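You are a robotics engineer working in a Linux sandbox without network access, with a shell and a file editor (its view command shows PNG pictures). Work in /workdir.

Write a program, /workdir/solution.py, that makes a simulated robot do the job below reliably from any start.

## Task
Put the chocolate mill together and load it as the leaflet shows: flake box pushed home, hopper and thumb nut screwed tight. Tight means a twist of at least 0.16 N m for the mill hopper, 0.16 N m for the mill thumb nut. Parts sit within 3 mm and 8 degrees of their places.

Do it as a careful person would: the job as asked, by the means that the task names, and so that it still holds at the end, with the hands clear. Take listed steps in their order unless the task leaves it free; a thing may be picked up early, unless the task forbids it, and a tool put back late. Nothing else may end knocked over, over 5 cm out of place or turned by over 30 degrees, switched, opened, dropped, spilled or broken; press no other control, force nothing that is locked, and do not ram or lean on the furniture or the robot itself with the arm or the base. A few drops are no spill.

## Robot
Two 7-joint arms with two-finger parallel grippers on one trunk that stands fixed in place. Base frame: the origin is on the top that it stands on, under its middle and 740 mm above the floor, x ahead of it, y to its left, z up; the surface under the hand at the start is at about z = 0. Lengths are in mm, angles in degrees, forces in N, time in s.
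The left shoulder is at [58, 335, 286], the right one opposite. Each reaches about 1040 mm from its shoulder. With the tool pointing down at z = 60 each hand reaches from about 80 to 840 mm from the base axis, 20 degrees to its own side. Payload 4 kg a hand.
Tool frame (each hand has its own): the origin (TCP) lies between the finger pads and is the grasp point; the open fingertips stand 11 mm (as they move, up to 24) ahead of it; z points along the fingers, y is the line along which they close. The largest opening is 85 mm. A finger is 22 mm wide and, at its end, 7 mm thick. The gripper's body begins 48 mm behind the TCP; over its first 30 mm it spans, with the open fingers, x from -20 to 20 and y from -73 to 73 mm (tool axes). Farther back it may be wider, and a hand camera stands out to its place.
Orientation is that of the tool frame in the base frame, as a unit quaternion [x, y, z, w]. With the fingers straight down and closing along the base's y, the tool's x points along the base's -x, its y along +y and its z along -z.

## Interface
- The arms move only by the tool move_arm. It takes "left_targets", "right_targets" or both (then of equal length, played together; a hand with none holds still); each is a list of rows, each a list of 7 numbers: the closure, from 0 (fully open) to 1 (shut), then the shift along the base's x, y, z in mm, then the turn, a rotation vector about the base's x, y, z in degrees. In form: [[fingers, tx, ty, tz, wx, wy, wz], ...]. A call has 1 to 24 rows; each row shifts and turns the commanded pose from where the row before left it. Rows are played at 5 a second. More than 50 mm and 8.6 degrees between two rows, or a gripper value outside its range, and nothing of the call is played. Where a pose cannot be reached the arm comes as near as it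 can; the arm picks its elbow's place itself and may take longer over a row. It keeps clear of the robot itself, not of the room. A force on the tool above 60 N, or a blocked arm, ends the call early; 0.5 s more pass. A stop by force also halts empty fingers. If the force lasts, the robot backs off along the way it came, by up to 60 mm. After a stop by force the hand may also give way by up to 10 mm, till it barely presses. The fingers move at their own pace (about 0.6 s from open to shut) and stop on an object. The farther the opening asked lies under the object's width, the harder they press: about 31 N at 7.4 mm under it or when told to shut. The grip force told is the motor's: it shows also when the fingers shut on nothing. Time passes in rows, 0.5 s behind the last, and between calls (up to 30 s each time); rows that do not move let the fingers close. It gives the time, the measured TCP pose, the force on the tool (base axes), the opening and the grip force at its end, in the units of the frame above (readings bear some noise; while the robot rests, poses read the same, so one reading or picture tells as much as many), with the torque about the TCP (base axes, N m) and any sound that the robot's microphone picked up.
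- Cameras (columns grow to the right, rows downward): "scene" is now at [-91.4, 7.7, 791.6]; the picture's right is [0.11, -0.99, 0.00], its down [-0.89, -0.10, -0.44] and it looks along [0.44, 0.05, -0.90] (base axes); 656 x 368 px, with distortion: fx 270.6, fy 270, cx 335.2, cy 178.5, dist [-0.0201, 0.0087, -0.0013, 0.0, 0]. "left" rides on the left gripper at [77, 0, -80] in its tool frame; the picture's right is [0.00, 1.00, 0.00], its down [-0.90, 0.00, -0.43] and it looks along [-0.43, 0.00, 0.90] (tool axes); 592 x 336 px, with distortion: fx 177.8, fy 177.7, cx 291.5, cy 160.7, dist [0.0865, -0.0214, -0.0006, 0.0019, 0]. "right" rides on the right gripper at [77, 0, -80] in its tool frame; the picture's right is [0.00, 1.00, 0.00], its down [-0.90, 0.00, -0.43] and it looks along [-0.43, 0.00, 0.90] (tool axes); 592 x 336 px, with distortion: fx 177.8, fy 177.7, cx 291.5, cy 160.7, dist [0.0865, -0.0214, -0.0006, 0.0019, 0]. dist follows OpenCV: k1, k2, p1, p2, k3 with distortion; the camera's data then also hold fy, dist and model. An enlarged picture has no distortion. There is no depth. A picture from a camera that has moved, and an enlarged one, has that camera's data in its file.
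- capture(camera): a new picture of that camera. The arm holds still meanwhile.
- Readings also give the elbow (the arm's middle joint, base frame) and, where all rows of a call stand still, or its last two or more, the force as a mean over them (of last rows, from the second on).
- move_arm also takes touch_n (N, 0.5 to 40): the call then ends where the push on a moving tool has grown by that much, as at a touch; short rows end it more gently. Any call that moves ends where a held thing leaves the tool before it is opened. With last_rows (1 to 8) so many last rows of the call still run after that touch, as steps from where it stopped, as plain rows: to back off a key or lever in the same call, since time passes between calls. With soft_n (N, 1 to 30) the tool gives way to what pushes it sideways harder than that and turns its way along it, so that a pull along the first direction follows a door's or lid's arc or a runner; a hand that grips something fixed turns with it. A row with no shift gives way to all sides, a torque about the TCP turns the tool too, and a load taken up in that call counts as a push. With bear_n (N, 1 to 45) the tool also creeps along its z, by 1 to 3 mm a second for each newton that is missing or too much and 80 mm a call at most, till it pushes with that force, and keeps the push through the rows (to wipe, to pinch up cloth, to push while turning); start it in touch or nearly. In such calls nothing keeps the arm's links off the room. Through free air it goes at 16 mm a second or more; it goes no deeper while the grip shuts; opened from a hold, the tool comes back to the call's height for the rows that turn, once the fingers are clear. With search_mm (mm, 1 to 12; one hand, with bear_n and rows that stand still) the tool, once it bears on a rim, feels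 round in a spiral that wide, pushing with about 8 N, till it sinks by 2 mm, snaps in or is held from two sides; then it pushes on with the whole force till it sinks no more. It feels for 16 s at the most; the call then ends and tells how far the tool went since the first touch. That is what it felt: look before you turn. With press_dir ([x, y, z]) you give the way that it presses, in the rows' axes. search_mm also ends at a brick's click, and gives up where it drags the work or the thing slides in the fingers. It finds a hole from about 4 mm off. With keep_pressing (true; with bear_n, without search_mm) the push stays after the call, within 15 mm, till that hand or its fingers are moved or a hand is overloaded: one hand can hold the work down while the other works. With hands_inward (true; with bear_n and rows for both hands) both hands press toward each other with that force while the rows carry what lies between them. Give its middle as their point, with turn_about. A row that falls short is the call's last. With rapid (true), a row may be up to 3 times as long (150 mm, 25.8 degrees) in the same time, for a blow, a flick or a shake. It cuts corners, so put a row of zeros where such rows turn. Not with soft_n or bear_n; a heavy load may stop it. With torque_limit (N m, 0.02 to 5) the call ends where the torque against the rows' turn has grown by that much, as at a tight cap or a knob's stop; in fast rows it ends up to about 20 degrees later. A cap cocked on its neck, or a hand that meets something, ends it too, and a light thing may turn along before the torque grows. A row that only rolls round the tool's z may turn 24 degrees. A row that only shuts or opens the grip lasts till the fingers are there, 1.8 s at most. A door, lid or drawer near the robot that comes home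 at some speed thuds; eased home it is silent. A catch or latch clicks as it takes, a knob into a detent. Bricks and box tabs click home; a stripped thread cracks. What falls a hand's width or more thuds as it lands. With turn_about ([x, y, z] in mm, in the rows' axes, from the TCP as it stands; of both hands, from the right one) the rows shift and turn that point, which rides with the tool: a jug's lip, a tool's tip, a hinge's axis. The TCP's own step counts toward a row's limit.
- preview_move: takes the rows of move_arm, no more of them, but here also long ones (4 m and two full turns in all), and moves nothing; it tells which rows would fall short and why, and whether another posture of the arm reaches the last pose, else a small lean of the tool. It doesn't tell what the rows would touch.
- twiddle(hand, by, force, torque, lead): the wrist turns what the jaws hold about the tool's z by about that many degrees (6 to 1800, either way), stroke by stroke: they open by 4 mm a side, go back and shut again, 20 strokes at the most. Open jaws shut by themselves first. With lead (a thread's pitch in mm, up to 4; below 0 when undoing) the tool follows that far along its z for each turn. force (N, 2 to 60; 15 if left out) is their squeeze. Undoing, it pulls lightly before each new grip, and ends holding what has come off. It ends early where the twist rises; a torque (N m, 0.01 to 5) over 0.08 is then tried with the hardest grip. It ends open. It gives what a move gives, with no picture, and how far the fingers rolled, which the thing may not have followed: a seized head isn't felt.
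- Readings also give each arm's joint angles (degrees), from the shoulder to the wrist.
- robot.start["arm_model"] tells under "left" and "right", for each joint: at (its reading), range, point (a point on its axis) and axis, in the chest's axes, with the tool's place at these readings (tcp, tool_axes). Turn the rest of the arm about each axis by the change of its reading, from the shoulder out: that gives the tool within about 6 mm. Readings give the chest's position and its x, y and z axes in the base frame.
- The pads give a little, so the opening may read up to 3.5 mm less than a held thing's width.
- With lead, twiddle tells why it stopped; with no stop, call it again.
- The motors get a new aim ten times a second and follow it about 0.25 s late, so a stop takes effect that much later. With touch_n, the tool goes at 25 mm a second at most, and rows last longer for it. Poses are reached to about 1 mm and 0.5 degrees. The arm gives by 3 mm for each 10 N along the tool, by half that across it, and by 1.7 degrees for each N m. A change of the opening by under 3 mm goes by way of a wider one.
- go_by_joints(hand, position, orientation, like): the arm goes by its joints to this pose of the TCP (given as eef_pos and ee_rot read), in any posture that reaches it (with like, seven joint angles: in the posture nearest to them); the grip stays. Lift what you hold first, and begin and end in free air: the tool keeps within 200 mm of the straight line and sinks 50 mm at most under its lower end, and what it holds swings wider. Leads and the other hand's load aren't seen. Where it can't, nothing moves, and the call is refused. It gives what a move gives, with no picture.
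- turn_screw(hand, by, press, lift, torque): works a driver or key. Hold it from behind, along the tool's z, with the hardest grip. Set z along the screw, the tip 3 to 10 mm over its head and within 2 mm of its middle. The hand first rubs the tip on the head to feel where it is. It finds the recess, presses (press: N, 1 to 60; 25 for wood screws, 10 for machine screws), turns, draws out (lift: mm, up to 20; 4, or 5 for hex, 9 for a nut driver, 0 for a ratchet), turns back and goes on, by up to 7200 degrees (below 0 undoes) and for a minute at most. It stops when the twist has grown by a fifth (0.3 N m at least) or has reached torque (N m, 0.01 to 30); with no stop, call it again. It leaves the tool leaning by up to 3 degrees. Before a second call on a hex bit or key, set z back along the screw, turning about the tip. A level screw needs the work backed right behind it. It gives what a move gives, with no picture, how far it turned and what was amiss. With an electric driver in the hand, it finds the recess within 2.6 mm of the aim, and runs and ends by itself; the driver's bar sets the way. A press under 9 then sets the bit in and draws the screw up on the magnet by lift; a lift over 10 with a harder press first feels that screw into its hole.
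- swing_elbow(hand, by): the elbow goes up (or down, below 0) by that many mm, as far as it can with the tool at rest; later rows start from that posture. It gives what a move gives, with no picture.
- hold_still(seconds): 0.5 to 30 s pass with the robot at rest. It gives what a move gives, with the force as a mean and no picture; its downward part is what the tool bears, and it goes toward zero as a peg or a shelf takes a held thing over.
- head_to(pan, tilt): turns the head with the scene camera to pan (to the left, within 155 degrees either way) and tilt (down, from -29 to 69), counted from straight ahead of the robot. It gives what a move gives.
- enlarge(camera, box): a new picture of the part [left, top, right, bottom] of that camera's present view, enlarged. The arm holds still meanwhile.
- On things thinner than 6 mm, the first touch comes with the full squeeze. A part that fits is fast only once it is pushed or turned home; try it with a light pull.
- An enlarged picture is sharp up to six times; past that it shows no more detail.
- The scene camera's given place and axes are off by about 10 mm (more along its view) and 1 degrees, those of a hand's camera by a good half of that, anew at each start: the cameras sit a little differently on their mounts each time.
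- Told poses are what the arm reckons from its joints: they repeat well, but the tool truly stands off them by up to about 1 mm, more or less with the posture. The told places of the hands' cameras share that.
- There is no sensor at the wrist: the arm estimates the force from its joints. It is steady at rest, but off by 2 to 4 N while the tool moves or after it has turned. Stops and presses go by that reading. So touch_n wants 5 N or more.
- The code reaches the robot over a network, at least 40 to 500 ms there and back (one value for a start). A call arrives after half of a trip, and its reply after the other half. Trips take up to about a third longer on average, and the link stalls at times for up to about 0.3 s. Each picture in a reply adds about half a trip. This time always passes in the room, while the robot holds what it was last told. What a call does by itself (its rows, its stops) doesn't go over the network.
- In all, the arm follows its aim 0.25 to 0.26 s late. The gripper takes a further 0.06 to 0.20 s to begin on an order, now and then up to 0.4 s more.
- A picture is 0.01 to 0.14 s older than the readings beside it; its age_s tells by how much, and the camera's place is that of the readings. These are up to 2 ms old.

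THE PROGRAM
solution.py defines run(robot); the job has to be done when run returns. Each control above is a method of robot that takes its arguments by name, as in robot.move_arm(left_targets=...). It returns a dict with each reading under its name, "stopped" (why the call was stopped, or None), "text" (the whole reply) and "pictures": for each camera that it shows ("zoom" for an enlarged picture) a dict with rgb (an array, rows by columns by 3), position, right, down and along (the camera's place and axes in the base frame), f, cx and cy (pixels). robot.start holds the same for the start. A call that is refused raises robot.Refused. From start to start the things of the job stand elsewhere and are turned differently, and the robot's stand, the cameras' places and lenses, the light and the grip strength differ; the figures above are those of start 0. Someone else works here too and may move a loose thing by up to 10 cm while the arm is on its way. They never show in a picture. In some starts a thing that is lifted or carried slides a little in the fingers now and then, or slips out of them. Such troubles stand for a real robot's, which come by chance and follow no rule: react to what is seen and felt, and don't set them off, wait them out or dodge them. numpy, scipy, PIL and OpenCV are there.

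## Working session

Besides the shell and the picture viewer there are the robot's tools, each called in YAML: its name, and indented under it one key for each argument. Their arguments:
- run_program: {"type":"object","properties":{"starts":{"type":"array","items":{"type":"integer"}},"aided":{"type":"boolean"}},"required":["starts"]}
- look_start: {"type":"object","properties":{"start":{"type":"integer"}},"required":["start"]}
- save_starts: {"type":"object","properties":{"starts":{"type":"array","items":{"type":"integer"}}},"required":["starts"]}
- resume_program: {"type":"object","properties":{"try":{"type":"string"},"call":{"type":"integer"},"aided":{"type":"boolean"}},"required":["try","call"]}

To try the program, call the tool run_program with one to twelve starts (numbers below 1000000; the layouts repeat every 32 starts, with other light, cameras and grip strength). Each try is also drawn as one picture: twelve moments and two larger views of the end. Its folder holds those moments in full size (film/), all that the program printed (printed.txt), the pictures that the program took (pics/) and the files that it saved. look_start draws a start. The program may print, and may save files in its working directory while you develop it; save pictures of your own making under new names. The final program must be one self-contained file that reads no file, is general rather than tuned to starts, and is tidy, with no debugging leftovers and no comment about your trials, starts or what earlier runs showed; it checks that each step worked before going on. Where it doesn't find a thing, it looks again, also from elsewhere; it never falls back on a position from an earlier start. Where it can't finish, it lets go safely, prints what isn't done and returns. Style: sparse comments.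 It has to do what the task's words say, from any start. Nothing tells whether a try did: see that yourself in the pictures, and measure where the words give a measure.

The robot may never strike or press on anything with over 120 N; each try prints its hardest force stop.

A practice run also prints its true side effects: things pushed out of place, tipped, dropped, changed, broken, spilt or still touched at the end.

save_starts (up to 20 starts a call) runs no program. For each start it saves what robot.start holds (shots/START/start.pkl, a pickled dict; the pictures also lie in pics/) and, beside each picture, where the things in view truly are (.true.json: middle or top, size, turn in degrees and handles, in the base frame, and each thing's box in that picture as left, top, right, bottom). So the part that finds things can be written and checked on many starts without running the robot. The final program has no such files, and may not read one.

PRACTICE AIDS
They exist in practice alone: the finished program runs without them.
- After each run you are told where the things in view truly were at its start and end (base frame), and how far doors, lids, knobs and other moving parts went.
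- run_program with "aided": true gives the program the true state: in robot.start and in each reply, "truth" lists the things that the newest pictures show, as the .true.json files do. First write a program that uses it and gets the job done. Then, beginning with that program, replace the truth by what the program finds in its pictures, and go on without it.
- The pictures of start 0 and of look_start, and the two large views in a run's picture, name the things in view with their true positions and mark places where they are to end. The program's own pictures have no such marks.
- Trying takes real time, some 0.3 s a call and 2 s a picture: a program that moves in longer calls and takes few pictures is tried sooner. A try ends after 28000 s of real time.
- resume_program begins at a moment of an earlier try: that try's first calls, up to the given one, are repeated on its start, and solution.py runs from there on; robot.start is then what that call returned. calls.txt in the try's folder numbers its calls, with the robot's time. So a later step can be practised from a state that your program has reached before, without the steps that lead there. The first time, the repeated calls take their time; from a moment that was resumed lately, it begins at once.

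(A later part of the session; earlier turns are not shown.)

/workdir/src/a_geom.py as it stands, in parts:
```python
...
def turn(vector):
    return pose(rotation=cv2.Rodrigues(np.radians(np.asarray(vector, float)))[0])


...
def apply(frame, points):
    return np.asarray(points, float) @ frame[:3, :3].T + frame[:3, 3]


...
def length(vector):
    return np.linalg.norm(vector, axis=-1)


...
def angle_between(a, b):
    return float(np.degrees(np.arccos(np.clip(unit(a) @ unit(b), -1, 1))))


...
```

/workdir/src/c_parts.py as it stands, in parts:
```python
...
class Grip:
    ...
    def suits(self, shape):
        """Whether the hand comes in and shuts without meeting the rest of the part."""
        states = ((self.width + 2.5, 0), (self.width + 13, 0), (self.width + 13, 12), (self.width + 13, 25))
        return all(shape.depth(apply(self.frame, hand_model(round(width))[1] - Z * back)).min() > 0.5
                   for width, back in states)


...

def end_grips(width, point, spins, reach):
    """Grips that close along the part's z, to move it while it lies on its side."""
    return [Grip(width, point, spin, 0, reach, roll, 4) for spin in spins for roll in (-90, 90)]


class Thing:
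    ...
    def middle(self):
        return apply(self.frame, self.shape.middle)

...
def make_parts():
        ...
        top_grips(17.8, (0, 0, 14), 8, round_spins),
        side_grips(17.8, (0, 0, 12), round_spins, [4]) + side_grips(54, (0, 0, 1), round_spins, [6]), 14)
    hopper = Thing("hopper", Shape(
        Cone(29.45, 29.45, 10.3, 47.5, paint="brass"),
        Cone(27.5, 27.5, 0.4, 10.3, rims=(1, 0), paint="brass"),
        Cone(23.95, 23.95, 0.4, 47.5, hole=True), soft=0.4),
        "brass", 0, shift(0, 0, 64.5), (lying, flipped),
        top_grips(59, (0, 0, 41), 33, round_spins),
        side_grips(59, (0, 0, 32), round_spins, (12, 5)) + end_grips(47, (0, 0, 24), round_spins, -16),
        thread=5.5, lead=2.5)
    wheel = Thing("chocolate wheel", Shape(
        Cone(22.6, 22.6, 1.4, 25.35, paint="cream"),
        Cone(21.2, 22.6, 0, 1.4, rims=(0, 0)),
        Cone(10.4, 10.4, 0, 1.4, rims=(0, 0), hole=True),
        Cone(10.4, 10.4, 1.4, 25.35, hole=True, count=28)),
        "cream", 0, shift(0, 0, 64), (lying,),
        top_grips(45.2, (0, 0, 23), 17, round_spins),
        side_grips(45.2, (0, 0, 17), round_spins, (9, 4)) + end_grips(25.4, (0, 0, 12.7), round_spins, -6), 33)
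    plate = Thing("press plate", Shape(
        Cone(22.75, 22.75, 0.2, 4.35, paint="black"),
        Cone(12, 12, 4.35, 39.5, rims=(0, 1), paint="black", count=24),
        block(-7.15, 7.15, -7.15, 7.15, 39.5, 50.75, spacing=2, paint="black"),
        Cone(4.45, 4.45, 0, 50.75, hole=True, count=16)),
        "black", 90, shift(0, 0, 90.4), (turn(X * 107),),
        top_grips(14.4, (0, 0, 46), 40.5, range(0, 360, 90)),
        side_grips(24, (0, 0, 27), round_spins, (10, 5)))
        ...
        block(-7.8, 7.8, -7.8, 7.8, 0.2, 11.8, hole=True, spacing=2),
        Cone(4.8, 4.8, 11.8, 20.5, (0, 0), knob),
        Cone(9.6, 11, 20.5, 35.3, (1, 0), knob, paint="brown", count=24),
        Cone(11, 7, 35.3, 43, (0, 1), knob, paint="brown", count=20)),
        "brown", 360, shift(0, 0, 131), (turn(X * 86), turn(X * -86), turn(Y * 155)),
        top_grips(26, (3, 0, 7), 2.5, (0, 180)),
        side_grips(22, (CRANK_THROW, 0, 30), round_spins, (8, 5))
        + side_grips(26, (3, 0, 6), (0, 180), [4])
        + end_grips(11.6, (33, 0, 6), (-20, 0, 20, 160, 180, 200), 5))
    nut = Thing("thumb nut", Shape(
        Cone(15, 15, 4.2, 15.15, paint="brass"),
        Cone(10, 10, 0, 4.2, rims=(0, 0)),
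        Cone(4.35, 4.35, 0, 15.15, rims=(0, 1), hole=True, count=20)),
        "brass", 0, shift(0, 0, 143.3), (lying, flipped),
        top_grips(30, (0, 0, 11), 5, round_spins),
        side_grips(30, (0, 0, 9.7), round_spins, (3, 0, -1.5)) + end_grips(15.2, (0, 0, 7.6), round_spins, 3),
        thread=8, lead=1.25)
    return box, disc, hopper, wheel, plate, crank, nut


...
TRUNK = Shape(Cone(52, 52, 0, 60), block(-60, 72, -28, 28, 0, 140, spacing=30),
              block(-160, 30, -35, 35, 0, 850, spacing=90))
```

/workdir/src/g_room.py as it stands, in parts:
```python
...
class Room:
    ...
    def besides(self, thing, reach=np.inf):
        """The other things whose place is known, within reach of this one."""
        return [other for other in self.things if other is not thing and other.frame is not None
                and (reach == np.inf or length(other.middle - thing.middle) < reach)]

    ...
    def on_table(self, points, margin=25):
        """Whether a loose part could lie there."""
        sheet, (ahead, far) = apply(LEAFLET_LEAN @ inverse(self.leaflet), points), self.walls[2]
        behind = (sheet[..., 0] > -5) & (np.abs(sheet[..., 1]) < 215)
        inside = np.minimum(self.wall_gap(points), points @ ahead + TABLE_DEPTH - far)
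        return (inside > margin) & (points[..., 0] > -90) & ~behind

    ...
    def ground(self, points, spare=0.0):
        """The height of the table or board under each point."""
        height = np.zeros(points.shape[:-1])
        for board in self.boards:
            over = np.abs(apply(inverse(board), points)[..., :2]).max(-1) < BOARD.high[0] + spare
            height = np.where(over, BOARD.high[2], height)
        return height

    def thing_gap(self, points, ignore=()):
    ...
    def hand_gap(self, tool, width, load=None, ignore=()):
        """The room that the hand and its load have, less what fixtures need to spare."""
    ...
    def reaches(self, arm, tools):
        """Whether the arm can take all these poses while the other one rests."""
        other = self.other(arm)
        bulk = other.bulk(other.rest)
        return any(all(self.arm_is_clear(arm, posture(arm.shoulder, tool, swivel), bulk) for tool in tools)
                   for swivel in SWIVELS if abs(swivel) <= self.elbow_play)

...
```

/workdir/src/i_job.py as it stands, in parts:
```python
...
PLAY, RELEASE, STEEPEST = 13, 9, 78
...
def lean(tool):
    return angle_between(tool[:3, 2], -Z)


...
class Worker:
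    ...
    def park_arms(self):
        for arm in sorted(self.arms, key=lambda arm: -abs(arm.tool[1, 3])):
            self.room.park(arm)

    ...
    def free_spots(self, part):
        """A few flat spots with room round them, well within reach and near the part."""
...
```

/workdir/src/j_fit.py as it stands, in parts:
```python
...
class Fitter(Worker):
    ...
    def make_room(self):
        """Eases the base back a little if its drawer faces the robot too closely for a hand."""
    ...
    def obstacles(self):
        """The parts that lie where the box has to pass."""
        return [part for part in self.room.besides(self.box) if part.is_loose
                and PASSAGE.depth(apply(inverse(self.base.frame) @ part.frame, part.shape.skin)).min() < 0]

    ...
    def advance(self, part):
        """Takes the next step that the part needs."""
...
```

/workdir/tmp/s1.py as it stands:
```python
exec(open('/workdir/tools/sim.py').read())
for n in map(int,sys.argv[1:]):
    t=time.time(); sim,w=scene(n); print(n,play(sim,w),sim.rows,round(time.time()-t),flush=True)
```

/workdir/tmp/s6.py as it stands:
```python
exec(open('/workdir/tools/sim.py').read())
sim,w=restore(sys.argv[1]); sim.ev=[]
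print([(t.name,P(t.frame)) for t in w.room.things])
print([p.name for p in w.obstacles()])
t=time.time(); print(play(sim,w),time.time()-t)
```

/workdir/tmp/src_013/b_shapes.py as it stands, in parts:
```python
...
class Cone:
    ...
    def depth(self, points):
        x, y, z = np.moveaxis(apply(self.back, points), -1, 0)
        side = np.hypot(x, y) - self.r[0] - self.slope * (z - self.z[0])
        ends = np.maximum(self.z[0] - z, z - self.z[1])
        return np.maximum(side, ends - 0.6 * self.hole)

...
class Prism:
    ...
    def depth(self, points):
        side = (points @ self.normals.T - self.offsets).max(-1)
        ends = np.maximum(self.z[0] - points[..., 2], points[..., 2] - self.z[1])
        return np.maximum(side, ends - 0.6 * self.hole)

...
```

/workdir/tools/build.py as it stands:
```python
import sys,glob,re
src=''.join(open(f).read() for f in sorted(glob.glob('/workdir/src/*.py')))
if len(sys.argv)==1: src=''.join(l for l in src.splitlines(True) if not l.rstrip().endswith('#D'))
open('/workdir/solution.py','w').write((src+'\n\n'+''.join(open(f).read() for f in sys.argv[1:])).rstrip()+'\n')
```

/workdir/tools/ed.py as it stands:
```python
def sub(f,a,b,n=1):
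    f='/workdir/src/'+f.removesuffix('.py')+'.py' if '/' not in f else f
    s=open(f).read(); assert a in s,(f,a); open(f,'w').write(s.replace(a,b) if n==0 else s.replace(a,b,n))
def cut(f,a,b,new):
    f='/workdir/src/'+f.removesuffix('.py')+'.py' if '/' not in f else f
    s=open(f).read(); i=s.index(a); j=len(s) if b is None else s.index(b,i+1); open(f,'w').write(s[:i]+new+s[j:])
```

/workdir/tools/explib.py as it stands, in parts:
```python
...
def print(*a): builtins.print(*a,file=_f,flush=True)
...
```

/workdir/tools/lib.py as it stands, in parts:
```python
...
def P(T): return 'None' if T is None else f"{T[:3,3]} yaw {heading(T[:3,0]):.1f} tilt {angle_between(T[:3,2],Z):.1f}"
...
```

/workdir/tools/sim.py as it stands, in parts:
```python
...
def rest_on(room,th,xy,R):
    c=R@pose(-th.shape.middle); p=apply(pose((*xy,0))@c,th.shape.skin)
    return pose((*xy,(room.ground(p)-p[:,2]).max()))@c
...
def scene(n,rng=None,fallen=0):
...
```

```bash
cd /workdir && cat > tmp/e.py <<'EOF'
exec(open('tools/ed.py').read())
sub('c_parts','def end_grips(width, point, spins, reach):','def end_grips(width, point, spins, reaches):')
sub('c_parts','for spin in spins for roll in (-90, 90)]','for spin in spins for roll in (-90, 90) for reach in reaches]')
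sub('c_parts','round_spins, -16)','round_spins, [-16])')
sub('c_parts','round_spins, -6)','round_spins, [-6])')
sub('c_parts','180, 200), 5))','180, 200), (4, -1)))')
sub('c_parts','(0, 0, 7.6), round_spins, 3)','(0, 0, 7.6), round_spins, (3, -2))')
EOF
python3 tmp/e.py; export OMP_NUM_THREADS=1; python3 tmp/s6.py 015_start14 | tail -2
cat > tmp/s8.py <<'EOF'
# a random part pushed up to 100 mm until it nearly touches something
exec(open('/workdir/tools/sim.py').read())
for k in map(int,sys.argv[2:]):
    rng=np.random.default_rng(1000+k); sim,w=scene(k%16); room=w.room; p=w.parts[k%7]; t=time.time()
    R=turn(Z*rng.uniform(0,360))
    if rng.random()<float(sys.argv[1]): R=R@p.rests[rng.integers(len(p.rests))]
    for _ in range(100000):
        o=room.things[rng.integers(8)] if rng.random()<.5 else w.base
        if o is p: continue
        f=rest_on(room,p,o.middle[:2]+rng.uniform(-150,150,2),R); pts=apply(f,p.shape.skin)
        if 1<room.thing_gap(pts,[p])<8 and room.on_table(pts,30).all() and np.ptp(room.ground(pts))==0 and min(length(f[:2,3]-a.shoulder[:2]) for a in w.arms)>170 and TRUNK.depth(pts).min()>40: break
    p.frame=f; ob=[q.name for q in w.obstacles()]
    w.park_arms(); sim.ev=[]
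    tgt=w.box if ob else p
    for q in w.parts[:w.parts.index(tgt)]: q.fitted=True; q.frame=w.base.frame@q.seat
    if tgt is w.box: w.make_room()
    for _ in range(10):
        try: w.advance(tgt)
        except Setback as e: sim.ev.append(str(e)[-22:]); w.blame.update(dict.fromkeys(w.using,e.blame)); room.elbow_play=30
        if tgt.fitted or sum('get at' in e for e in sim.ev)>1: break
    print(k,p.name,round(angle_between(f[:3,2],Z)),'by',o.name,ob,sim.ev,'' if tgt.fitted else 'FAIL '+P(f),[q.name for q in w.obstacles()] if ob else '',round(time.time()-t),flush=True)
EOF
(timeout 560 python3 tmp/s8.py 0.4 $(seq 0 2 60) > tmp/o1.txt 2>&1 &  timeout 560 python3 tmp/s8.py 0.4 $(seq 1 2 60) > tmp/o2.txt 2>&1; wait); cat tmp/o1.txt tmp/o2.txt | grep -v "\[\] \[\]" | sort -n | cut -c1-200; cat tmp/o1.txt tmp/o2.txt | wc -l
```

```text
['crank']
['box2: stage87', 'plate0: stage', 'crank86: stage10'] 11.054187774658203
0 flake box 0 by base [] ['stage']   3
1 grating disc 180 by base [] ['stage138', 'stage40']   6
2 hopper 180 by flake box [] ['stage99', 'stage']   4
3 chocolate wheel 90 by crank [] ['stage10']   3
4 press plate 107 by base ['press plate'] ['stage10']  [] 10
5 crank 0 by thumb nut [] ['stage']   4
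9 hopper 90 by base ['hopper'] ['stage10']  [] 4
12 crank 0 by base [] ['stage']   4
13 thumb nut 180 by base [] ['stage180', 'stage90', 'stage10']   7
19 crank 86 by thumb nut [] ['stage10']   2
20 thumb nut 90 by base [] ['no hand can get at it', 'no hand can get at it'] FAIL [124.38 103.36  15.  ] yaw -151.7 tilt 90.0  5
21 flake box 90 by thumb nut [] ['stage10']   4
24 chocolate wheel 90 by base [] ['stage10']   14
28 flake box 180 by base [] ['stage100', 'stage10']   6
30 hopper 180 by grating disc [] ['stage90', 'stage']   5
32 press plate 107 by base [] ['stage20']   3
33 crank 0 by flake box [] ['stage']   5
34 thumb nut 180 by base [] ['no hand can get at it', 'no hand can get at it'] FAIL [175.97 132.72  15.15] yaw -7.1 tilt 180.0  4
37 hopper 180 by base [] ['stage99', 'stage']   5
38 chocolate wheel 90 by base [] ['stage30']   3
42 flake box 90 by base [] ['stage30']   4
43 grating disc 138 by base [] ['stage138', 'stage40']   5
45 chocolate wheel 90 by base [] ['stage30']   3
47 crank 0 by press plate ['crank'] []  [] 2
48 thumb nut 180 by base ['thumb nut'] ['stage180']  [] 4
50 grating disc 138 by base ['grating disc'] ['stage138']  [] 2
51 hopper 90 by base [] ['stage10']   3
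53 press plate 107 by thumb nut [] ['no hand can get at it', 'no hand can get at it'] FAIL [352.94 -67.54  23.03] yaw -55.7 tilt 107.0  2
54 crank 0 by base [] ['stage']   4
55 thumb nut 180 by flake box ['thumb nut'] []  ['thumb nut'] 3
56 flake box 90 by base [] ['stage10']   5
58 hopper 90 by chocolate wheel ['hopper'] ['stage20']  [] 4
59 chocolate wheel 90 by base ['chocolate wheel'] ['stage10']  [] 4
60 press plate 107 by base [] ['stage10']   2
61
```

```bash
cd /workdir && cat >> tmp/s8.py <<'EOF'
    if not tgt.fitted:
        print('   spots',[s[:2].tolist() for s in w.free_spots(p)],[(q.name,q.middle[:2].round().tolist()) for q in room.besides(p,170)],[b[:2,3] for b in room.boards]) if not setattr(p,'frame',f) else 0
        ok=[g for g in p.spare_grips if lean(f@g.frame)<STEEPEST and room.hand_gap(f@g.frame,g.width+PLAY,ignore=[p])>1.5 and g.suits(p.shape)]
        print('   grips',len(ok),sum(any(room.reaches(a,[f@g.frame]) for a in w.arms) for g in ok))
EOF
export OMP_NUM_THREADS=1; python3 tmp/s8.py 0.4 20 34 53
```

```text
20 thumb nut 90 by base [] ['no hand can get at it', 'no hand can get at it'] FAIL [124.38 103.36  15.  ] yaw -151.7 tilt 90.0  5
   spots [[240.0, -60.0], [300.0, -140.0], [320.0, 0.0], [400.0, -240.0], [320.0, 100.0], [300.0, -240.0]] [('base', [208.0, 152.0]), ('flake box', [209.0, 160.0]), ('grating disc', [210.0, 174.0]), ('hopper', [210.0, 174.0]), ('chocolate wheel', [210.0, 174.0]), ('press plate', [210.0, 174.0])] [array([269., 368.]), array([ 268., -194.])]
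   grips 10 0
34 thumb nut 180 by base [] ['no hand can get at it', 'no hand can get at it'] FAIL [175.97 132.72  15.15] yaw -7.1 tilt 180.0  4
   spots [[460.0, 200.0], [400.0, 300.0], [180.0, -80.0], [400.0, 80.0], [280.0, -60.0], [500.0, 300.0]] [('base', [279.0, 129.0]), ('flake box', [283.0, 135.0]), ('grating disc', [292.0, 147.0]), ('hopper', [292.0, 147.0]), ('chocolate wheel', [292.0, 147.0]), ('press plate', [292.0, 147.0])] [array([453., 352.]), array([ 145., -144.])]
   grips 8 0
53 press plate 107 by thumb nut [] ['no hand can get at it', 'no hand can get at it'] FAIL [352.94 -67.54  23.03] yaw -55.7 tilt 107.0  2
   spots [[360.0, 180.0], [380.0, -120.0], [380.0, 60.0], [420.0, 260.0], [380.0, -340.0], [520.0, 280.0]] [('base', [243.0, -23.0]), ('flake box', [250.0, -27.0]), ('grating disc', [262.0, -35.0]), ('hopper', [262.0, -35.0]), ('chocolate wheel', [262.0, -35.0]), ('crank', [456.0, -50.0]), ('thumb nut', [358.0, -218.0])] [array([377., 219.]), array([ 380., -295.])]
   grips 0 0
```

```bash
cd /workdir && export OMP_NUM_THREADS=1; (python3 tmp/s1.py 0 2 4 6 8 10 12 14 > tmp/o1.txt 2>&1 & python3 tmp/s1.py 1 3 5 7 9 11 13 15 > tmp/o2.txt 2>&1; wait); cat tmp/o1.txt tmp/o2.txt; python3 tools/build.py tools/dev.py; df -h /workdir | tail -1; du -sh runs
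```

```text
0 ['hopper0: stage', 'wheel0: stage'] 804 9
2 ['plate0: stage'] 685 7
4 ['disc0: stage, 16s'] 879 23
6 ['crank0: stage'] 700 8
8 ['wheel0: stage'] 849 10
10 ['hopper0: stage', 'crank0: stage'] 868 15
12 [] 675 6
14 ['plate0: stage', 'crank0: stage'] 906 13
1 [] 737 6
3 [] 644 5
5 ['plate0: stage'] 769 8
7 ['disc0: stage', 'hopper0: stage', 'plate0: stage', 'nut0: stage'] 1022 17
9 ['plate0: stage', 'crank0: stage'] 894 12
11 [] 636 5
13 ['plate0: stage'] 698 8
15 ['disc0: stage'] 783 7
/dev/vda        252G  4.3G   77G   6% /
2.9G	runs
```

run_program:
  starts: [14,15,32,33,34,35,36,37,38,39,40,41]
  aided: true

```text
start 14: the program ran to its end; ended at 629 s after 343 calls; force stops 0; side effects: none; picture: runs/016_start14/film.png
truly, at the start (base frame, mm): chocolate mill base middle [257.0, -109.0, 77.0], turned -15.0 degrees; mill flake box middle [354.0, 278.0, 26.0], turned -90.0 degrees; grating disc middle [413.0, -86.0, 9.0], turned 132.0 degrees; white chocolate wheel middle [422.0, -400.0, 13.0], turned 59.0 degrees; mill press plate middle [255.0, -387.0, 34.0], turned 149.0 degrees; mill crank middle [291.0, -209.0, 13.0], turned -7.0 degrees; mill hopper middle [473.0, 153.0, 32.0], turned -104.0 degrees; mill thumb nut middle [462.0, -307.0, 8.0], turned 135.0 degrees; marble crank board middle [258.0, -342.0, 4.0], turned -100.0 degrees; chocolate mill leaflet middle [624.0, -177.0, 133.0], turned -90.0 degrees; marble disc board middle [397.0, 197.0, 4.0], turned -93.0 degrees
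truly, at the end (base frame, mm): chocolate mill base middle [257.0, -108.0, 77.0], turned -16.0 degrees; mill flake box middle [145.0, 110.0, 18.0], turned 50.0 degrees; grating disc middle [413.0, -86.0, 9.0], turned 132.0 degrees; white chocolate wheel middle [422.0, -400.0, 13.0], turned 59.0 degrees; mill press plate middle [255.0, -387.0, 34.0], turned 149.0 degrees; mill crank middle [400.0, -187.0, 13.0], turned -6.0 degrees; mill hopper middle [473.0, 153.0, 32.0], turned -104.0 degrees; mill thumb nut middle [462.0, -307.0, 8.0], turned 135.0 degrees
flake box: it lies otherwise than it seemed
flake box: it caught on its way in
flake box: it caught on its way in
flake box: it caught on its way in
flake box: it caught on its way in
flake box: it caught on its way in
flake box: it caught on its way in
flake box: it caught on its way in
flake box: it caught on its way in
flake box: it caught on its way in
flake box: it is no longer where it was
flake box: it is no longer where it was
flake box: it caught on its way in
flake box: it caught on its way in
flake box: the left hand can't place it as it holds it
Not fitted: flake box, grating disc, hopper, chocolate wheel, press plate, crank, thumb nut
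real 957 cpu 84 began 01:34:35

start 15: the program ran to its end; ended at 736 s after 448 calls; force stops 0; side effects: none; picture: runs/016_start15/film.png
truly, at the start (base frame, mm): chocolate mill base middle [288.0, -116.0, 77.0], turned 1.0 degrees; mill flake box middle [199.0, 131.0, 26.0], turned -137.0 degrees; grating disc middle [173.0, 302.0, 17.0], turned -54.0 degrees; white chocolate wheel middle [175.0, -26.0, 13.0], turned 33.0 degrees; mill press plate middle [262.0, -325.0, 34.0], turned 118.0 degrees; mill crank middle [435.0, -443.0, 30.0], turned 27.0 degrees; mill hopper middle [464.0, 310.0, 24.0], turned -177.0 degrees; mill thumb nut middle [393.0, 13.0, 8.0], turned -178.0 degrees; chocolate mill leaflet middle [573.0, -70.0, 133.0], turned -89.0 degrees; marble crank board middle [354.0, -359.0, 4.0], turned -88.0 degrees; marble disc board middle [240.0, 211.0, 4.0], turned -96.0 degrees
truly, at the end (base frame, mm): chocolate mill base middle [288.0, -116.0, 77.0], turned 1.0 degrees; mill flake box middle [289.0, -108.0, 34.0], turned 1.0 degrees; grating disc middle [288.0, -94.0, 71.0], turned -26.0 degrees; mill press plate middle [288.0, -94.0, 116.0], turned 90.0 degrees; mill crank middle [320.0, -381.0, 30.0], turned -120.0 degrees; mill hopper middle [288.0, -94.0, 88.0], turned 124.0 degrees; mill thumb nut middle [393.0, 13.0, 8.0], turned -178.0 degrees
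crank: it slipped out of the fingers
crank: it slipped out of the fingers
crank: it lies otherwise than it seemed
crank: it is no longer where it was
crank: it lies otherwise than it seemed
crank: it slipped out of the fingers
crank: it lies otherwise than it seemed
crank: it lies otherwise than it seemed
crank: it lies otherwise than it seemed
crank: it lies otherwise than it seemed
crank: it lies otherwise than it seemed
Not fitted: crank, thumb nut
real 1143 cpu 124 began 01:34:05

start 32: the program ran to its end; ended at 471 s after 288 calls; force stops 0; side effects: none; picture: runs/016_start32/film.png
truly, at the start (base frame, mm): chocolate mill base middle [234.0, -21.0, 77.0], turned 42.0 degrees; mill flake box middle [342.0, 184.0, 23.0], turned -88.0 degrees; grating disc middle [394.0, 427.0, 9.0], turned 24.0 degrees; white chocolate wheel middle [250.0, -412.0, 13.0], turned -40.0 degrees; mill press plate middle [559.0, -331.0, 26.0], turned -71.0 degrees; mill crank middle [233.0, -270.0, 26.0], turned -33.0 degrees; mill hopper middle [100.0, 217.0, 24.0], turned 73.0 degrees; mill thumb nut middle [394.0, -423.0, 8.0], turned -73.0 degrees; chocolate mill leaflet middle [616.0, -34.0, 133.0], turned -94.0 degrees; marble crank board middle [368.0, -264.0, 4.0], turned -90.0 degrees; marble disc board middle [269.0, 306.0, 4.0], turned -93.0 degrees
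truly, at the end (base frame, mm): chocolate mill base middle [234.0, -21.0, 77.0], turned 42.0 degrees; mill flake box middle [227.0, -15.0, 34.0], turned 42.0 degrees; grating disc middle [394.0, 427.0, 9.0], turned 24.0 degrees; white chocolate wheel middle [250.0, -412.0, 13.0], turned -40.0 degrees; mill press plate middle [559.0, -331.0, 26.0], turned -71.0 degrees; mill crank middle [233.0, -270.0, 26.0], turned -33.0 degrees; mill hopper middle [100.0, 217.0, 24.0], turned 73.0 degrees; mill thumb nut middle [394.0, -423.0, 8.0], turned -73.0 degrees
flake box: it is no longer where it was
flake box: it is no longer where it was
flake box: it is no longer where it was
flake box: it is no longer where it was
flake box: it is no longer where it was
flake box: it is no longer where it was
flake box: it is no longer where it was
grating disc: it is no longer where it was
grating disc: it is no longer where it was
grating disc: it is no longer where it was
grating disc: it is no longer where it was
grating disc: it is no longer where it was
grating disc: it is no longer where it was
grating disc: it is no longer where it was
grating disc: it is no longer where it was
grating disc: it is no longer where it was
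grating disc: it is no longer where it was
grating disc: it lies otherwise than it seemed
grating disc: it lies otherwise than it seemed
grating disc: it lies otherwise than it seemed
grating disc: it is no longer where it was
Not fitted: grating disc, hopper, chocolate wheel, press plate, crank, thumb nut
real 748 cpu 112 began 01:34:06

start 33: the program ran to its end; ended at 779 s after 349 calls; force stops 0; side effects: none; picture: runs/016_start33/film.png
truly, at the start (base frame, mm): chocolate mill base middle [224.0, -40.0, 77.0], turned -54.0 degrees; mill flake box middle [328.0, 267.0, 26.0], turned 113.0 degrees; grating disc middle [436.0, 389.0, 9.0], turned -151.0 degrees; white chocolate wheel middle [199.0, -335.0, 21.0], turned 10.0 degrees; mill press plate middle [268.0, -453.0, 26.0], turned -86.0 degrees; mill crank middle [471.0, -254.0, 22.0], turned 174.0 degrees; mill hopper middle [180.0, 121.0, 24.0], turned 100.0 degrees; mill thumb nut middle [319.0, 145.0, 8.0], turned 107.0 degrees; chocolate mill leaflet middle [522.0, 33.0, 133.0], turned -90.0 degrees; marble disc board middle [277.0, 312.0, 4.0], turned -77.0 degrees; marble crank board middle [268.0, -264.0, 4.0], turned -90.0 degrees
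truly, at the end (base frame, mm): chocolate mill base middle [224.0, -40.0, 77.0], turned -55.0 degrees; mill flake box middle [231.0, -36.0, 34.0], turned -55.0 degrees; grating disc middle [242.0, -28.0, 71.0], turned 135.0 degrees; mill press plate middle [242.0, -27.0, 116.0], turned -55.0 degrees; mill crank middle [259.0, -51.0, 151.0], turned -56.0 degrees; mill hopper middle [242.0, -27.0, 88.0], turned 86.0 degrees; mill thumb nut middle [242.0, -27.0, 151.0], turned 68.0 degrees
hopper: it slipped out of the fingers
chocolate wheel: it is no longer where it was
chocolate wheel: it slipped out of the fingers
chocolate wheel: it lies otherwise than it seemed
The mill is assembled and loaded.
real 1234 cpu 58 began 01:34:37

start 34: the program ran to its end; ended at 101 s after 63 calls; force stops 0; side effects: none; picture: runs/016_start34/film.png
truly, at the start (base frame, mm): chocolate mill base middle [279.0, 129.0, 77.0], turned -35.0 degrees; mill flake box middle [366.0, 312.0, 26.0], turned 66.0 degrees; grating disc middle [520.0, 322.0, 17.0], turned -55.0 degrees; white chocolate wheel middle [321.0, -51.0, 13.0], turned 17.0 degrees; mill press plate middle [49.0, -175.0, 34.0], turned -128.0 degrees; mill crank middle [229.0, -16.0, 13.0], turned -36.0 degrees; mill hopper middle [533.0, 443.0, 29.0], turned 71.0 degrees; mill thumb nut middle [143.0, 174.0, 8.0], turned -116.0 degrees; chocolate mill leaflet middle [549.0, -37.0, 133.0], turned -134.0 degrees; marble disc board middle [453.0, 352.0, 4.0], turned -119.0 degrees; marble crank board middle [145.0, -144.0, 4.0], turned -142.0 degrees
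truly, at the end (base frame, mm): chocolate mill base middle [279.0, 129.0, 77.0], turned -35.0 degrees; mill flake box middle [366.0, 312.0, 26.0], turned 66.0 degrees; grating disc middle [520.0, 322.0, 17.0], turned -55.0 degrees; white chocolate wheel middle [321.0, -51.0, 13.0], turned 17.0 degrees; mill press plate middle [49.0, -175.0, 34.0], turned -128.0 degrees; mill crank middle [229.0, -16.0, 13.0], turned -36.0 degrees; mill hopper middle [533.0, 443.0, 29.0], turned 71.0 degrees; mill thumb nut middle [143.0, 174.0, 8.0], turned -116.0 degrees
getting ready: not found: base
getting ready: the right arm was stopped: stopped in row 6 (right hand): the arm was blocked (hand on something outside); the commanded pose is now the measured one
getting ready: the right arm was stopped: stopped in row 2 (right hand): the arm was blocked (hand on something outside); the commanded pose is now the measured one
standing back: the right arm was stopped: stopped in row 2 (right hand): the arm was blocked (hand on something outside); the commanded pose is now the measured one
Not fitted: flake box, grating disc, hopper, chocolate wheel, press plate, crank, thumb nut
real 188 cpu 31 began 01:35:10

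start 35: the program ran to its end; ended at 594 s after 231 calls; force stops 0; side effects: none; picture: runs/016_start35/film.png
truly, at the start (base frame, mm): chocolate mill base middle [337.0, -44.0, 77.0], turned -171.0 degrees; mill flake box middle [499.0, 251.0, 23.0], turned -34.0 degrees; grating disc middle [407.0, 139.0, 17.0], turned 138.0 degrees; white chocolate wheel middle [300.0, -342.0, 21.0], turned 161.0 degrees; mill press plate middle [487.0, -417.0, 26.0], turned 92.0 degrees; mill crank middle [456.0, -249.0, 22.0], turned -87.0 degrees; mill hopper middle [348.0, 297.0, 32.0], turned 79.0 degrees; mill thumb nut middle [348.0, -214.0, 8.0], turned -9.0 degrees; chocolate mill leaflet middle [618.0, -90.0, 133.0], turned -85.0 degrees; marble disc board middle [358.0, 208.0, 4.0], turned -104.0 degrees; marble crank board middle [296.0, -366.0, 4.0], turned -103.0 degrees
truly, at the end (base frame, mm): chocolate mill base middle [337.0, -44.0, 77.0], turned -171.0 degrees; mill flake box middle [340.0, -53.0, 34.0], turned -171.0 degrees; grating disc middle [340.0, -66.0, 71.0], turned 107.0 degrees; white chocolate wheel middle [342.0, -68.0, 77.0], turned -171.0 degrees; mill press plate middle [341.0, -67.0, 116.0], turned 97.0 degrees; mill crank middle [311.0, -70.0, 151.0], turned -174.0 degrees; mill hopper middle [341.0, -67.0, 88.0], turned 28.0 degrees; mill thumb nut middle [341.0, -67.0, 151.0], turned 17.0 degrees
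The mill is assembled and loaded.
real 1051 cpu 41 began 01:34:06

start 36: the program ran to its end; ended at 773 s after 345 calls; force stops 0; side effects: none; picture: runs/016_start36/film.png
truly, at the start (base frame, mm): chocolate mill base middle [208.0, 152.0, 77.0], turned -4.0 degrees; mill flake box middle [362.0, 239.0, 23.0], turned 180.0 degrees; grating disc middle [358.0, 528.0, 9.0], turned -147.0 degrees; white chocolate wheel middle [375.0, -266.0, 18.0], turned 7.0 degrees; mill press plate middle [249.0, -223.0, 34.0], turned -78.0 degrees; mill crank middle [130.0, -44.0, 22.0], turned -169.0 degrees; mill hopper middle [384.0, 382.0, 29.0], turned 36.0 degrees; mill thumb nut middle [279.0, -164.0, 16.0], turned 172.0 degrees; chocolate mill leaflet middle [513.0, 96.0, 133.0], turned -88.0 degrees; marble disc board middle [269.0, 368.0, 4.0], turned -91.0 degrees; marble crank board middle [268.0, -194.0, 4.0], turned -96.0 degrees
truly, at the end (base frame, mm): chocolate mill base middle [208.0, 152.0, 77.0], turned -4.0 degrees; mill flake box middle [209.0, 161.0, 34.0], turned -4.0 degrees; grating disc middle [210.0, 175.0, 71.0], turned 138.0 degrees; mill press plate middle [209.0, 175.0, 116.0], turned -4.0 degrees; mill crank middle [240.0, 172.0, 151.0], turned -6.0 degrees; mill hopper middle [210.0, 175.0, 88.0], turned -13.0 degrees; mill thumb nut middle [210.0, 175.0, 151.0], turned -161.0 degrees
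chocolate wheel: it slipped out of the fingers
crank: the right arm finds no clear way
thumb nut: it slipped out of the fingers
The mill is assembled and loaded.
real 1301 cpu 66 began 01:34:04

start 37: the program ran to its end; ended at 674 s after 276 calls; force stops 0; side effects: none; picture: runs/016_start37/film.png
truly, at the start (base frame, mm): chocolate mill base middle [243.0, -23.0, 77.0], turned -122.0 degrees; mill flake box middle [440.0, 136.0, 26.0], turned -20.0 degrees; grating disc middle [350.0, 397.0, 9.0], turned 72.0 degrees; white chocolate wheel middle [312.0, -298.0, 21.0], turned 135.0 degrees; mill press plate middle [227.0, -448.0, 26.0], turned 130.0 degrees; mill crank middle [456.0, -50.0, 22.0], turned 119.0 degrees; mill hopper middle [469.0, 305.0, 31.0], turned 152.0 degrees; mill thumb nut middle [358.0, -218.0, 16.0], turned 57.0 degrees; chocolate mill leaflet middle [627.0, -74.0, 133.0], turned -90.0 degrees; marble disc board middle [377.0, 219.0, 4.0], turned -87.0 degrees; marble crank board middle [380.0, -295.0, 4.0], turned -88.0 degrees
truly, at the end (base frame, mm): chocolate mill base middle [243.0, -24.0, 77.0], turned -122.0 degrees; mill flake box middle [250.0, -28.0, 34.0], turned -122.0 degrees; grating disc middle [262.0, -36.0, 71.0], turned 1.0 degrees; white chocolate wheel middle [262.0, -35.0, 77.0], turned 175.0 degrees; mill press plate middle [263.0, -35.0, 116.0], turned -123.0 degrees; mill crank middle [246.0, -60.0, 151.0], turned -124.0 degrees; mill hopper middle [262.0, -35.0, 88.0], turned 79.0 degrees; mill thumb nut middle [262.0, -35.0, 151.0], turned 117.0 degrees
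The mill is assembled and loaded.
real 1094 cpu 47 began 01:35:08

start 38: the program ran to its end; ended at 786 s after 282 calls; force stops 0; side effects: none; picture: runs/016_start38/film.png
truly, at the start (base frame, mm): chocolate mill base middle [407.0, -52.0, 77.0], turned -111.0 degrees; mill flake box middle [200.0, 72.0, 18.0], turned -117.0 degrees; grating disc middle [418.0, 457.0, 9.0], turned -69.0 degrees; white chocolate wheel middle [536.0, -387.0, 13.0], turned 170.0 degrees; mill press plate middle [362.0, -278.0, 34.0], turned 88.0 degrees; mill crank middle [272.0, -422.0, 22.0], turned 10.0 degrees; mill hopper middle [454.0, 100.0, 24.0], turned -10.0 degrees; mill thumb nut middle [477.0, -252.0, 12.0], turned -109.0 degrees; chocolate mill leaflet middle [631.0, -7.0, 133.0], turned -90.0 degrees; marble disc board middle [368.0, 271.0, 4.0], turned -90.0 degrees; marble crank board middle [368.0, -264.0, 4.0], turned -90.0 degrees
truly, at the end (base frame, mm): chocolate mill base middle [407.0, -52.0, 77.0], turned -111.0 degrees; mill flake box middle [415.0, -56.0, 34.0], turned -111.0 degrees; grating disc middle [429.0, -60.0, 71.0], turned -134.0 degrees; white chocolate wheel middle [430.0, -59.0, 77.0], turned -147.0 degrees; mill press plate middle [429.0, -60.0, 116.0], turned 157.0 degrees; mill crank middle [417.0, -88.0, 151.0], turned -114.0 degrees; mill hopper middle [428.0, -60.0, 88.0], turned -32.0 degrees; mill thumb nut middle [428.0, -60.0, 151.0], turned -120.0 degrees
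The mill is assembled and loaded.
real 1264 cpu 54 began 01:35:11

start 39: the program ran to its end; ended at 993 s after 453 calls; force stops 0; side effects: none; picture: runs/016_start39/film.png
truly, at the start (base frame, mm): chocolate mill base middle [227.0, -196.0, 77.0], turned -162.0 degrees; mill flake box middle [187.0, -35.0, 18.0], turned -84.0 degrees; grating disc middle [15.0, 136.0, 9.0], turned -179.0 degrees; white chocolate wheel middle [371.0, -463.0, 17.0], turned -75.0 degrees; mill press plate middle [186.0, -518.0, 34.0], turned 131.0 degrees; mill crank middle [274.0, -533.0, 27.0], turned 169.0 degrees; mill hopper middle [288.0, 273.0, 30.0], turned -173.0 degrees; chocolate mill leaflet middle [471.0, -202.0, 133.0], turned -90.0 degrees; marble crank board middle [249.0, -421.0, 4.0], turned -90.0 degrees
truly, at the end (base frame, mm): chocolate mill base middle [227.0, -196.0, 77.0], turned -162.0 degrees; mill flake box middle [230.0, -204.0, 34.0], turned -162.0 degrees; grating disc middle [234.0, -217.0, 71.0], turned 130.0 degrees; white chocolate wheel middle [236.0, -217.0, 77.0], turned 38.0 degrees; mill press plate middle [235.0, -217.0, 116.0], turned -163.0 degrees; mill crank middle [206.0, -226.0, 151.0], turned -165.0 degrees; mill hopper middle [234.0, -217.0, 88.0], turned -154.0 degrees; mill thumb nut middle [234.0, -217.0, 151.0], turned 159.0 degrees
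flake box: the left hand can't place it as it holds it
grating disc: the left arm finds no clear way
chocolate wheel: it lies otherwise than it seemed
The mill is assembled and loaded.
real 1520 cpu 106 began 01:34:34

start 40: the program ran to its end; ended at 694 s after 294 calls; force stops 0; side effects: none; picture: runs/016_start40/film.png
truly, at the start (base frame, mm): chocolate mill base middle [246.0, -129.0, 77.0], turned 152.0 degrees; mill flake box middle [406.0, -110.0, 18.0], turned -1.0 degrees; grating disc middle [201.0, 167.0, 9.0], turned 68.0 degrees; white chocolate wheel middle [297.0, -385.0, 21.0], turned -12.0 degrees; mill press plate middle [539.0, -435.0, 26.0], turned -114.0 degrees; mill crank middle [439.0, -460.0, 30.0], turned -100.0 degrees; mill hopper middle [455.0, 347.0, 24.0], turned -71.0 degrees; mill thumb nut middle [230.0, -308.0, 8.0], turned 49.0 degrees; chocolate mill leaflet middle [627.0, -116.0, 133.0], turned -92.0 degrees; marble disc board middle [368.0, 171.0, 4.0], turned -90.0 degrees; marble crank board middle [379.0, -376.0, 4.0], turned -86.0 degrees
truly, at the end (base frame, mm): chocolate mill base middle [246.0, -129.0, 77.0], turned 152.0 degrees; mill flake box middle [242.0, -136.0, 34.0], turned 151.0 degrees; grating disc middle [236.0, -149.0, 71.0], turned 33.0 degrees; white chocolate wheel middle [236.0, -149.0, 77.0], turned -139.0 degrees; mill press plate middle [236.0, -149.0, 116.0], turned -29.0 degrees; mill crank middle [210.0, -134.0, 151.0], turned 150.0 degrees; mill hopper middle [236.0, -148.0, 88.0], turned -144.0 degrees; mill thumb nut middle [236.0, -148.0, 151.0], turned 40.0 degrees
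flake box: it is no longer where it was
flake box: it is no longer where it was
chocolate wheel: it lies otherwise than it seemed
The mill is assembled and loaded.
real 1136 cpu 60 began 01:34:38

start 41: the program ran to its end; ended at 847 s after 367 calls; force stops 0; side effects: none; picture: runs/016_start41/film.png
truly, at the start (base frame, mm): chocolate mill base middle [196.0, -204.0, 77.0], turned -90.0 degrees; mill flake box middle [141.0, -63.0, 18.0], turned 109.0 degrees; grating disc middle [234.0, 49.0, 17.0], turned 169.0 degrees; white chocolate wheel middle [262.0, -565.0, 13.0], turned -30.0 degrees; mill press plate middle [71.0, -561.0, 26.0], turned 1.0 degrees; mill crank middle [166.0, -318.0, 30.0], turned -17.0 degrees; mill hopper middle [331.0, 162.0, 30.0], turned -11.0 degrees; mill thumb nut middle [312.0, -464.0, 16.0], turned 18.0 degrees; chocolate mill leaflet middle [454.0, -269.0, 133.0], turned -89.0 degrees; marble crank board middle [218.0, -414.0, 4.0], turned -90.0 degrees
truly, at the end (base frame, mm): chocolate mill base middle [237.0, -205.0, 77.0], turned -91.0 degrees; mill flake box middle [245.0, -206.0, 34.0], turned -91.0 degrees; grating disc middle [260.0, -205.0, 71.0], turned 143.0 degrees; white chocolate wheel middle [260.0, -205.0, 77.0], turned 42.0 degrees; mill press plate middle [260.0, -204.0, 116.0], turned 89.0 degrees; mill crank middle [259.0, -234.0, 151.0], turned -91.0 degrees; mill hopper middle [259.0, -205.0, 88.0], turned -75.0 degrees; mill thumb nut middle [259.0, -205.0, 151.0], turned 109.0 degrees
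flake box: it is no longer where it was
grating disc: it slipped out of the fingers
The mill is assembled and loaded.
real 1318 cpu 74 began 01:35:11
```

```bash
cd /workdir; cut -c1-210 runs/016_start34/out.txt | sed 's/  */ /g' | head -70
```

```text
 4.6 # 1 move l 12 [423.5, 570.7, 556.3] F [1.7, -0.1, -1.3] Mz 0.18 w 85.10 0.00 J [-14, 4, 22, 60, -3, 93, -53] 
 6.6 # 2 move l 7 [326.9, 516.7, 693.2] F [2.2, -1.3, -1.1] Mz 0.50 w 85.10 0.20 J [-9, -9, 16, 48, 8, 105, -5] 
 9.6 # 3 move r 12 [412.7, -94.0, 554.2] F [-2.7, -3.3, -0.2] Mz -0.01 w 85.10 0.00 J [45, 4, 13, 61, -1, 94, 55] 
 11.8 # 4 move r 8 [355.4, -192.2, 692.4] F [-1.3, -3.6, 1.6] Mz 0.30 w 85.10 0.00 J [44, -9, 12, 49, 6, 104, -4] 
 12.8 walls [540, 630, 900] [array([ 471.95, -120.43]), array([635.19, 47.65]), array([ 22.72, 706.67])]
 12.8 leads base [(0.09, [644.0, 36.0]), (0.08, [564.0, -47.0])]
 12.8 pin base [525.09 -57.29 6.11] yaw -115.3 tilt 1.2 0.09
 12.8 pin base [ 446.54 -151.41 8.04] yaw -133.6 tilt 0.1 0.08
 12.8 leads base [(0.08, [560.0, -50.0]), (0.08, [640.0, 34.0]), (0.05, [560.0, -50.0])]
 12.8 pin base [ 447.17 -152.08 5.75] yaw -134.1 tilt 0.6 0.08
 12.8 pin base [528.86 -58.45 2.78] yaw -115.3 tilt 1.1 0.10
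 12.8 leads base []
 12.8 leads base [(0.08, [477.0, -125.0]), (0.08, [506.0, -69.0]), (0.08, [567.0, -98.0]), (0.07, [633.0, 39.0])]
 12.8 pin base [ 425.56 -134.39 2.27] yaw 139.5 tilt 1.1 0.07
 12.8 pin base [ 454.07 -140.89 7.04] yaw -134.2 tilt 1.8 0.08
 12.8 pin base [ 454.28 -141.31 4.69] yaw -134.1 tilt 1.6 0.09
 31.5 # 25 move l 11 [171.3, 692.4, 299.4] F [-1.5, -1.9, -1.5] Mz 0.03 w 85.10 0.00 J [-38, 12, 44, 97, -9, 74, 23] 
 31.5 leads base []
 33.9 # 27 move l 7 [92.6, 412.2, 301.0] F [0.3, -0.2, -0.2] Mz 0.08 w 85.10 0.10 J [-31, -35, 12, 128, 7, 86, -19] 
 33.9 leads base []
 36.6 # 29 move l 6 [312.3, 512.4, 300.2] F [1.1, -3.2, -2.4] Mz 0.04 w 85.10 0.10 J [-16, 1, 21, 107, -1, 72, 7] 
 36.6 leads base []
 39.7 # 31 move l 7 [213.3, 772.0, 298.7] F [-0.1, -0.5, -3.6] Mz 0.12 w 85.10 0.00 J [-47, 24, 36, 81, -14, 80, 24] 
 39.7 leads base []
 43.6 # 33 move l 12 [388.7, 301.1, 343.2] F [-0.4, -3.7, -2.1] Mz 0.09 w 85.10 0.10 J [16, 2, 11, 97, 0, 80, -53] 
 46.6 # 34 move l 12 [-7.8, 273.8, 299.1] F [-1.2, -2.5, -1.7] Mz 0.09 w 85.10 0.10 J [55, -44, -20, 128, -14, 94, -101] 
 46.6 leads base [(0.05, [-52.0, 472.0]), (0.04, [-33.0, 388.0])]
 46.6 pin base [-195.21 489.25 0.76] yaw 44.6 tilt 0.5 0.04
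 46.6 pin base [-28.4 399.44 2.78] yaw -57.8 tilt 0.8 0.04
 53.0 # 38 move l 12 [260.6, 433.7, 352.1] F [1.0, -3.3, -2.9] Mz 0.06 w 85.10 0.10 J [19, -16, 34, 109, 9, 85, -79] 
 56.4 # 39 move l 10 [-13.3, 612.2, 301.2] F [-1.1, -1.8, -0.2] Mz 0.05 w 85.10 0.00 J [1, -34, 68, 110, 32, 85, -60] 
 56.4 leads base []
 60.3 # 41 move l 12 [317.1, 550.2, 663.1] F [0.2, -2.9, -0.5] Mz 0.40 w 85.10 0.00 J [37, -15, 40, 54, 30, 106, -21] 
 61.1 # 42 move l 1 [326.1, 516.6, 692.3] F [2.0, -1.1, -1.1] Mz 0.54 w 85.10 0.10 J [37, -15, 34, 50, 30, 108, -18] 
 63.7 # 43 move r 10 [431.6, -127.5, 299.5] F [-2.6, -5.1, 0.6] Mz -0.16 w 85.10 0.10 J [41, 17, 17, 89, -5, 76, 6] 
 63.7 leads base [(0.1, [415.0, -181.0]), (0.06, [466.0, -98.0]), (0.03, [536.0, -161.0])]
 63.7 pin base [484.07 -86.99 -5.91] yaw 41.2 tilt 0.8 0.11
 63.7 pin base [358.35 -52.65 2.52] yaw -131.3 tilt 0.5 0.05
 63.7 pin base [476.12 -94.47 -7.57] yaw 45.8 tilt 0.5 0.12
 71.1 # 48 move r 10 [355.2, -192.3, 694.0] F [-2.4, -3.2, 0.6] Mz 0.14 w 85.10 0.10 J [45, -9, 12, 48, 6, 104, -4] 
 76.0 # 49 go_b l 0 [325.8, 516.5, 691.8] F [2.2, -3.6, -1.1] Mz 0.66 w 85.10 0.00 J [-35, -9, 0, 49, -1, 103, 1] 
 78.5 # 50 move l 10 [431.7, 632.7, 300.8] F [-0.4, -2.4, -0.5] Mz 0.17 w 85.10 0.00 J [-39, 24, 1, 77, 0, 79, 10] 
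 78.5 leads base []
 82.0 # 52 move l 12 [654.4, 164.8, 299.0] F [0.6, -2.9, -1.0] Mz 0.18 w 85.10 0.00 J [11, 47, -14, 38, 10, 96, 6] 
 82.9 # 53 move l 1 [672.8, 129.3, 300.5] F [-2.1, -3.0, -3.4] Mz 0.10 w 85.10 0.00 J [16, 55, -14, 21, 11, 105, 9] 
 82.9 leads base [(0.05, [512.0, -71.0])]
 82.9 pin base [645.71 77.05 6.65] yaw -43.3 tilt 1.0 0.07
 87.9 # 56 move l 12 [300.5, 197.4, 352.4] F [0.6, -1.3, -1.4] Mz 0.04 w 85.10 0.00 J [21, -5, -7, 103, -1, 82, -94] 
 89.0 # 57 move l 3 [200.7, 245.2, 299.9] F [1.5, -1.3, -1.7] Mz 0.14 w 85.10 0.00 J [16, -20, -10, 123, -3, 77, -114] 
 89.0 leads base [(0.03, [-63.0, 368.0])]
 89.0 pin base [-102.23 356.77 5.09] yaw 170.6 tilt 0.5 0.03
 89.0 SETBACK getting ready not found: base
 94.7 # 60 move l 12 [325.9, 516.6, 693.5] F [-1.0, -0.7, -0.4] Mz 0.35 w 85.10 0.10 J [22, -11, 30, 48, 21, 107, -12] 
 96.7 # 61 move r 6 [368.4, -362.5, 693.9] F [-8.1, 0.0, 2.7] Mz 0.01 w 85.80 0.10 J [32, -11, 20, 48, 14, 107, -16] ['stops so far: 1', 'stopped in row 6 (right hand): the arm was blocked (hand on somethi
 96.7 SETBACK getting ready the right arm was stopped: stopped in row 6 (right hand): the arm was blocked (hand on something outside); the commanded pose is now the measured one
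 99.0 # 62 move r 2 [366.9, -366.4, 694.3] F [-8.5, -0.8, 3.0] Mz 0.14 w 85.10 0.10 J [31, -11, 19, 48, 15, 107, -16] ['stops so far: 2', 'stopped in row 2 (right hand): the arm was blocked (hand on someth
 99.0 SETBACK getting ready the right arm was stopped: stopped in row 2 (right hand): the arm was blocked (hand on something outside); the commanded pose is now the measured one
 100.5 # 63 move r 2 [364.3, -369.3, 694.2] F [-7.6, 0.2, 1.0] Mz 0.07 w 85.10 0.00 J [30, -11, 19, 49, 15, 107, -16] ['stops so far: 3', 'stopped in row 2 (right hand): the arm was blocked (hand on somethi
 100.5 SETBACK standing back the right arm was stopped: stopped in row 2 (right hand): the arm was blocked (hand on something outside); the commanded pose is now the measured one
```

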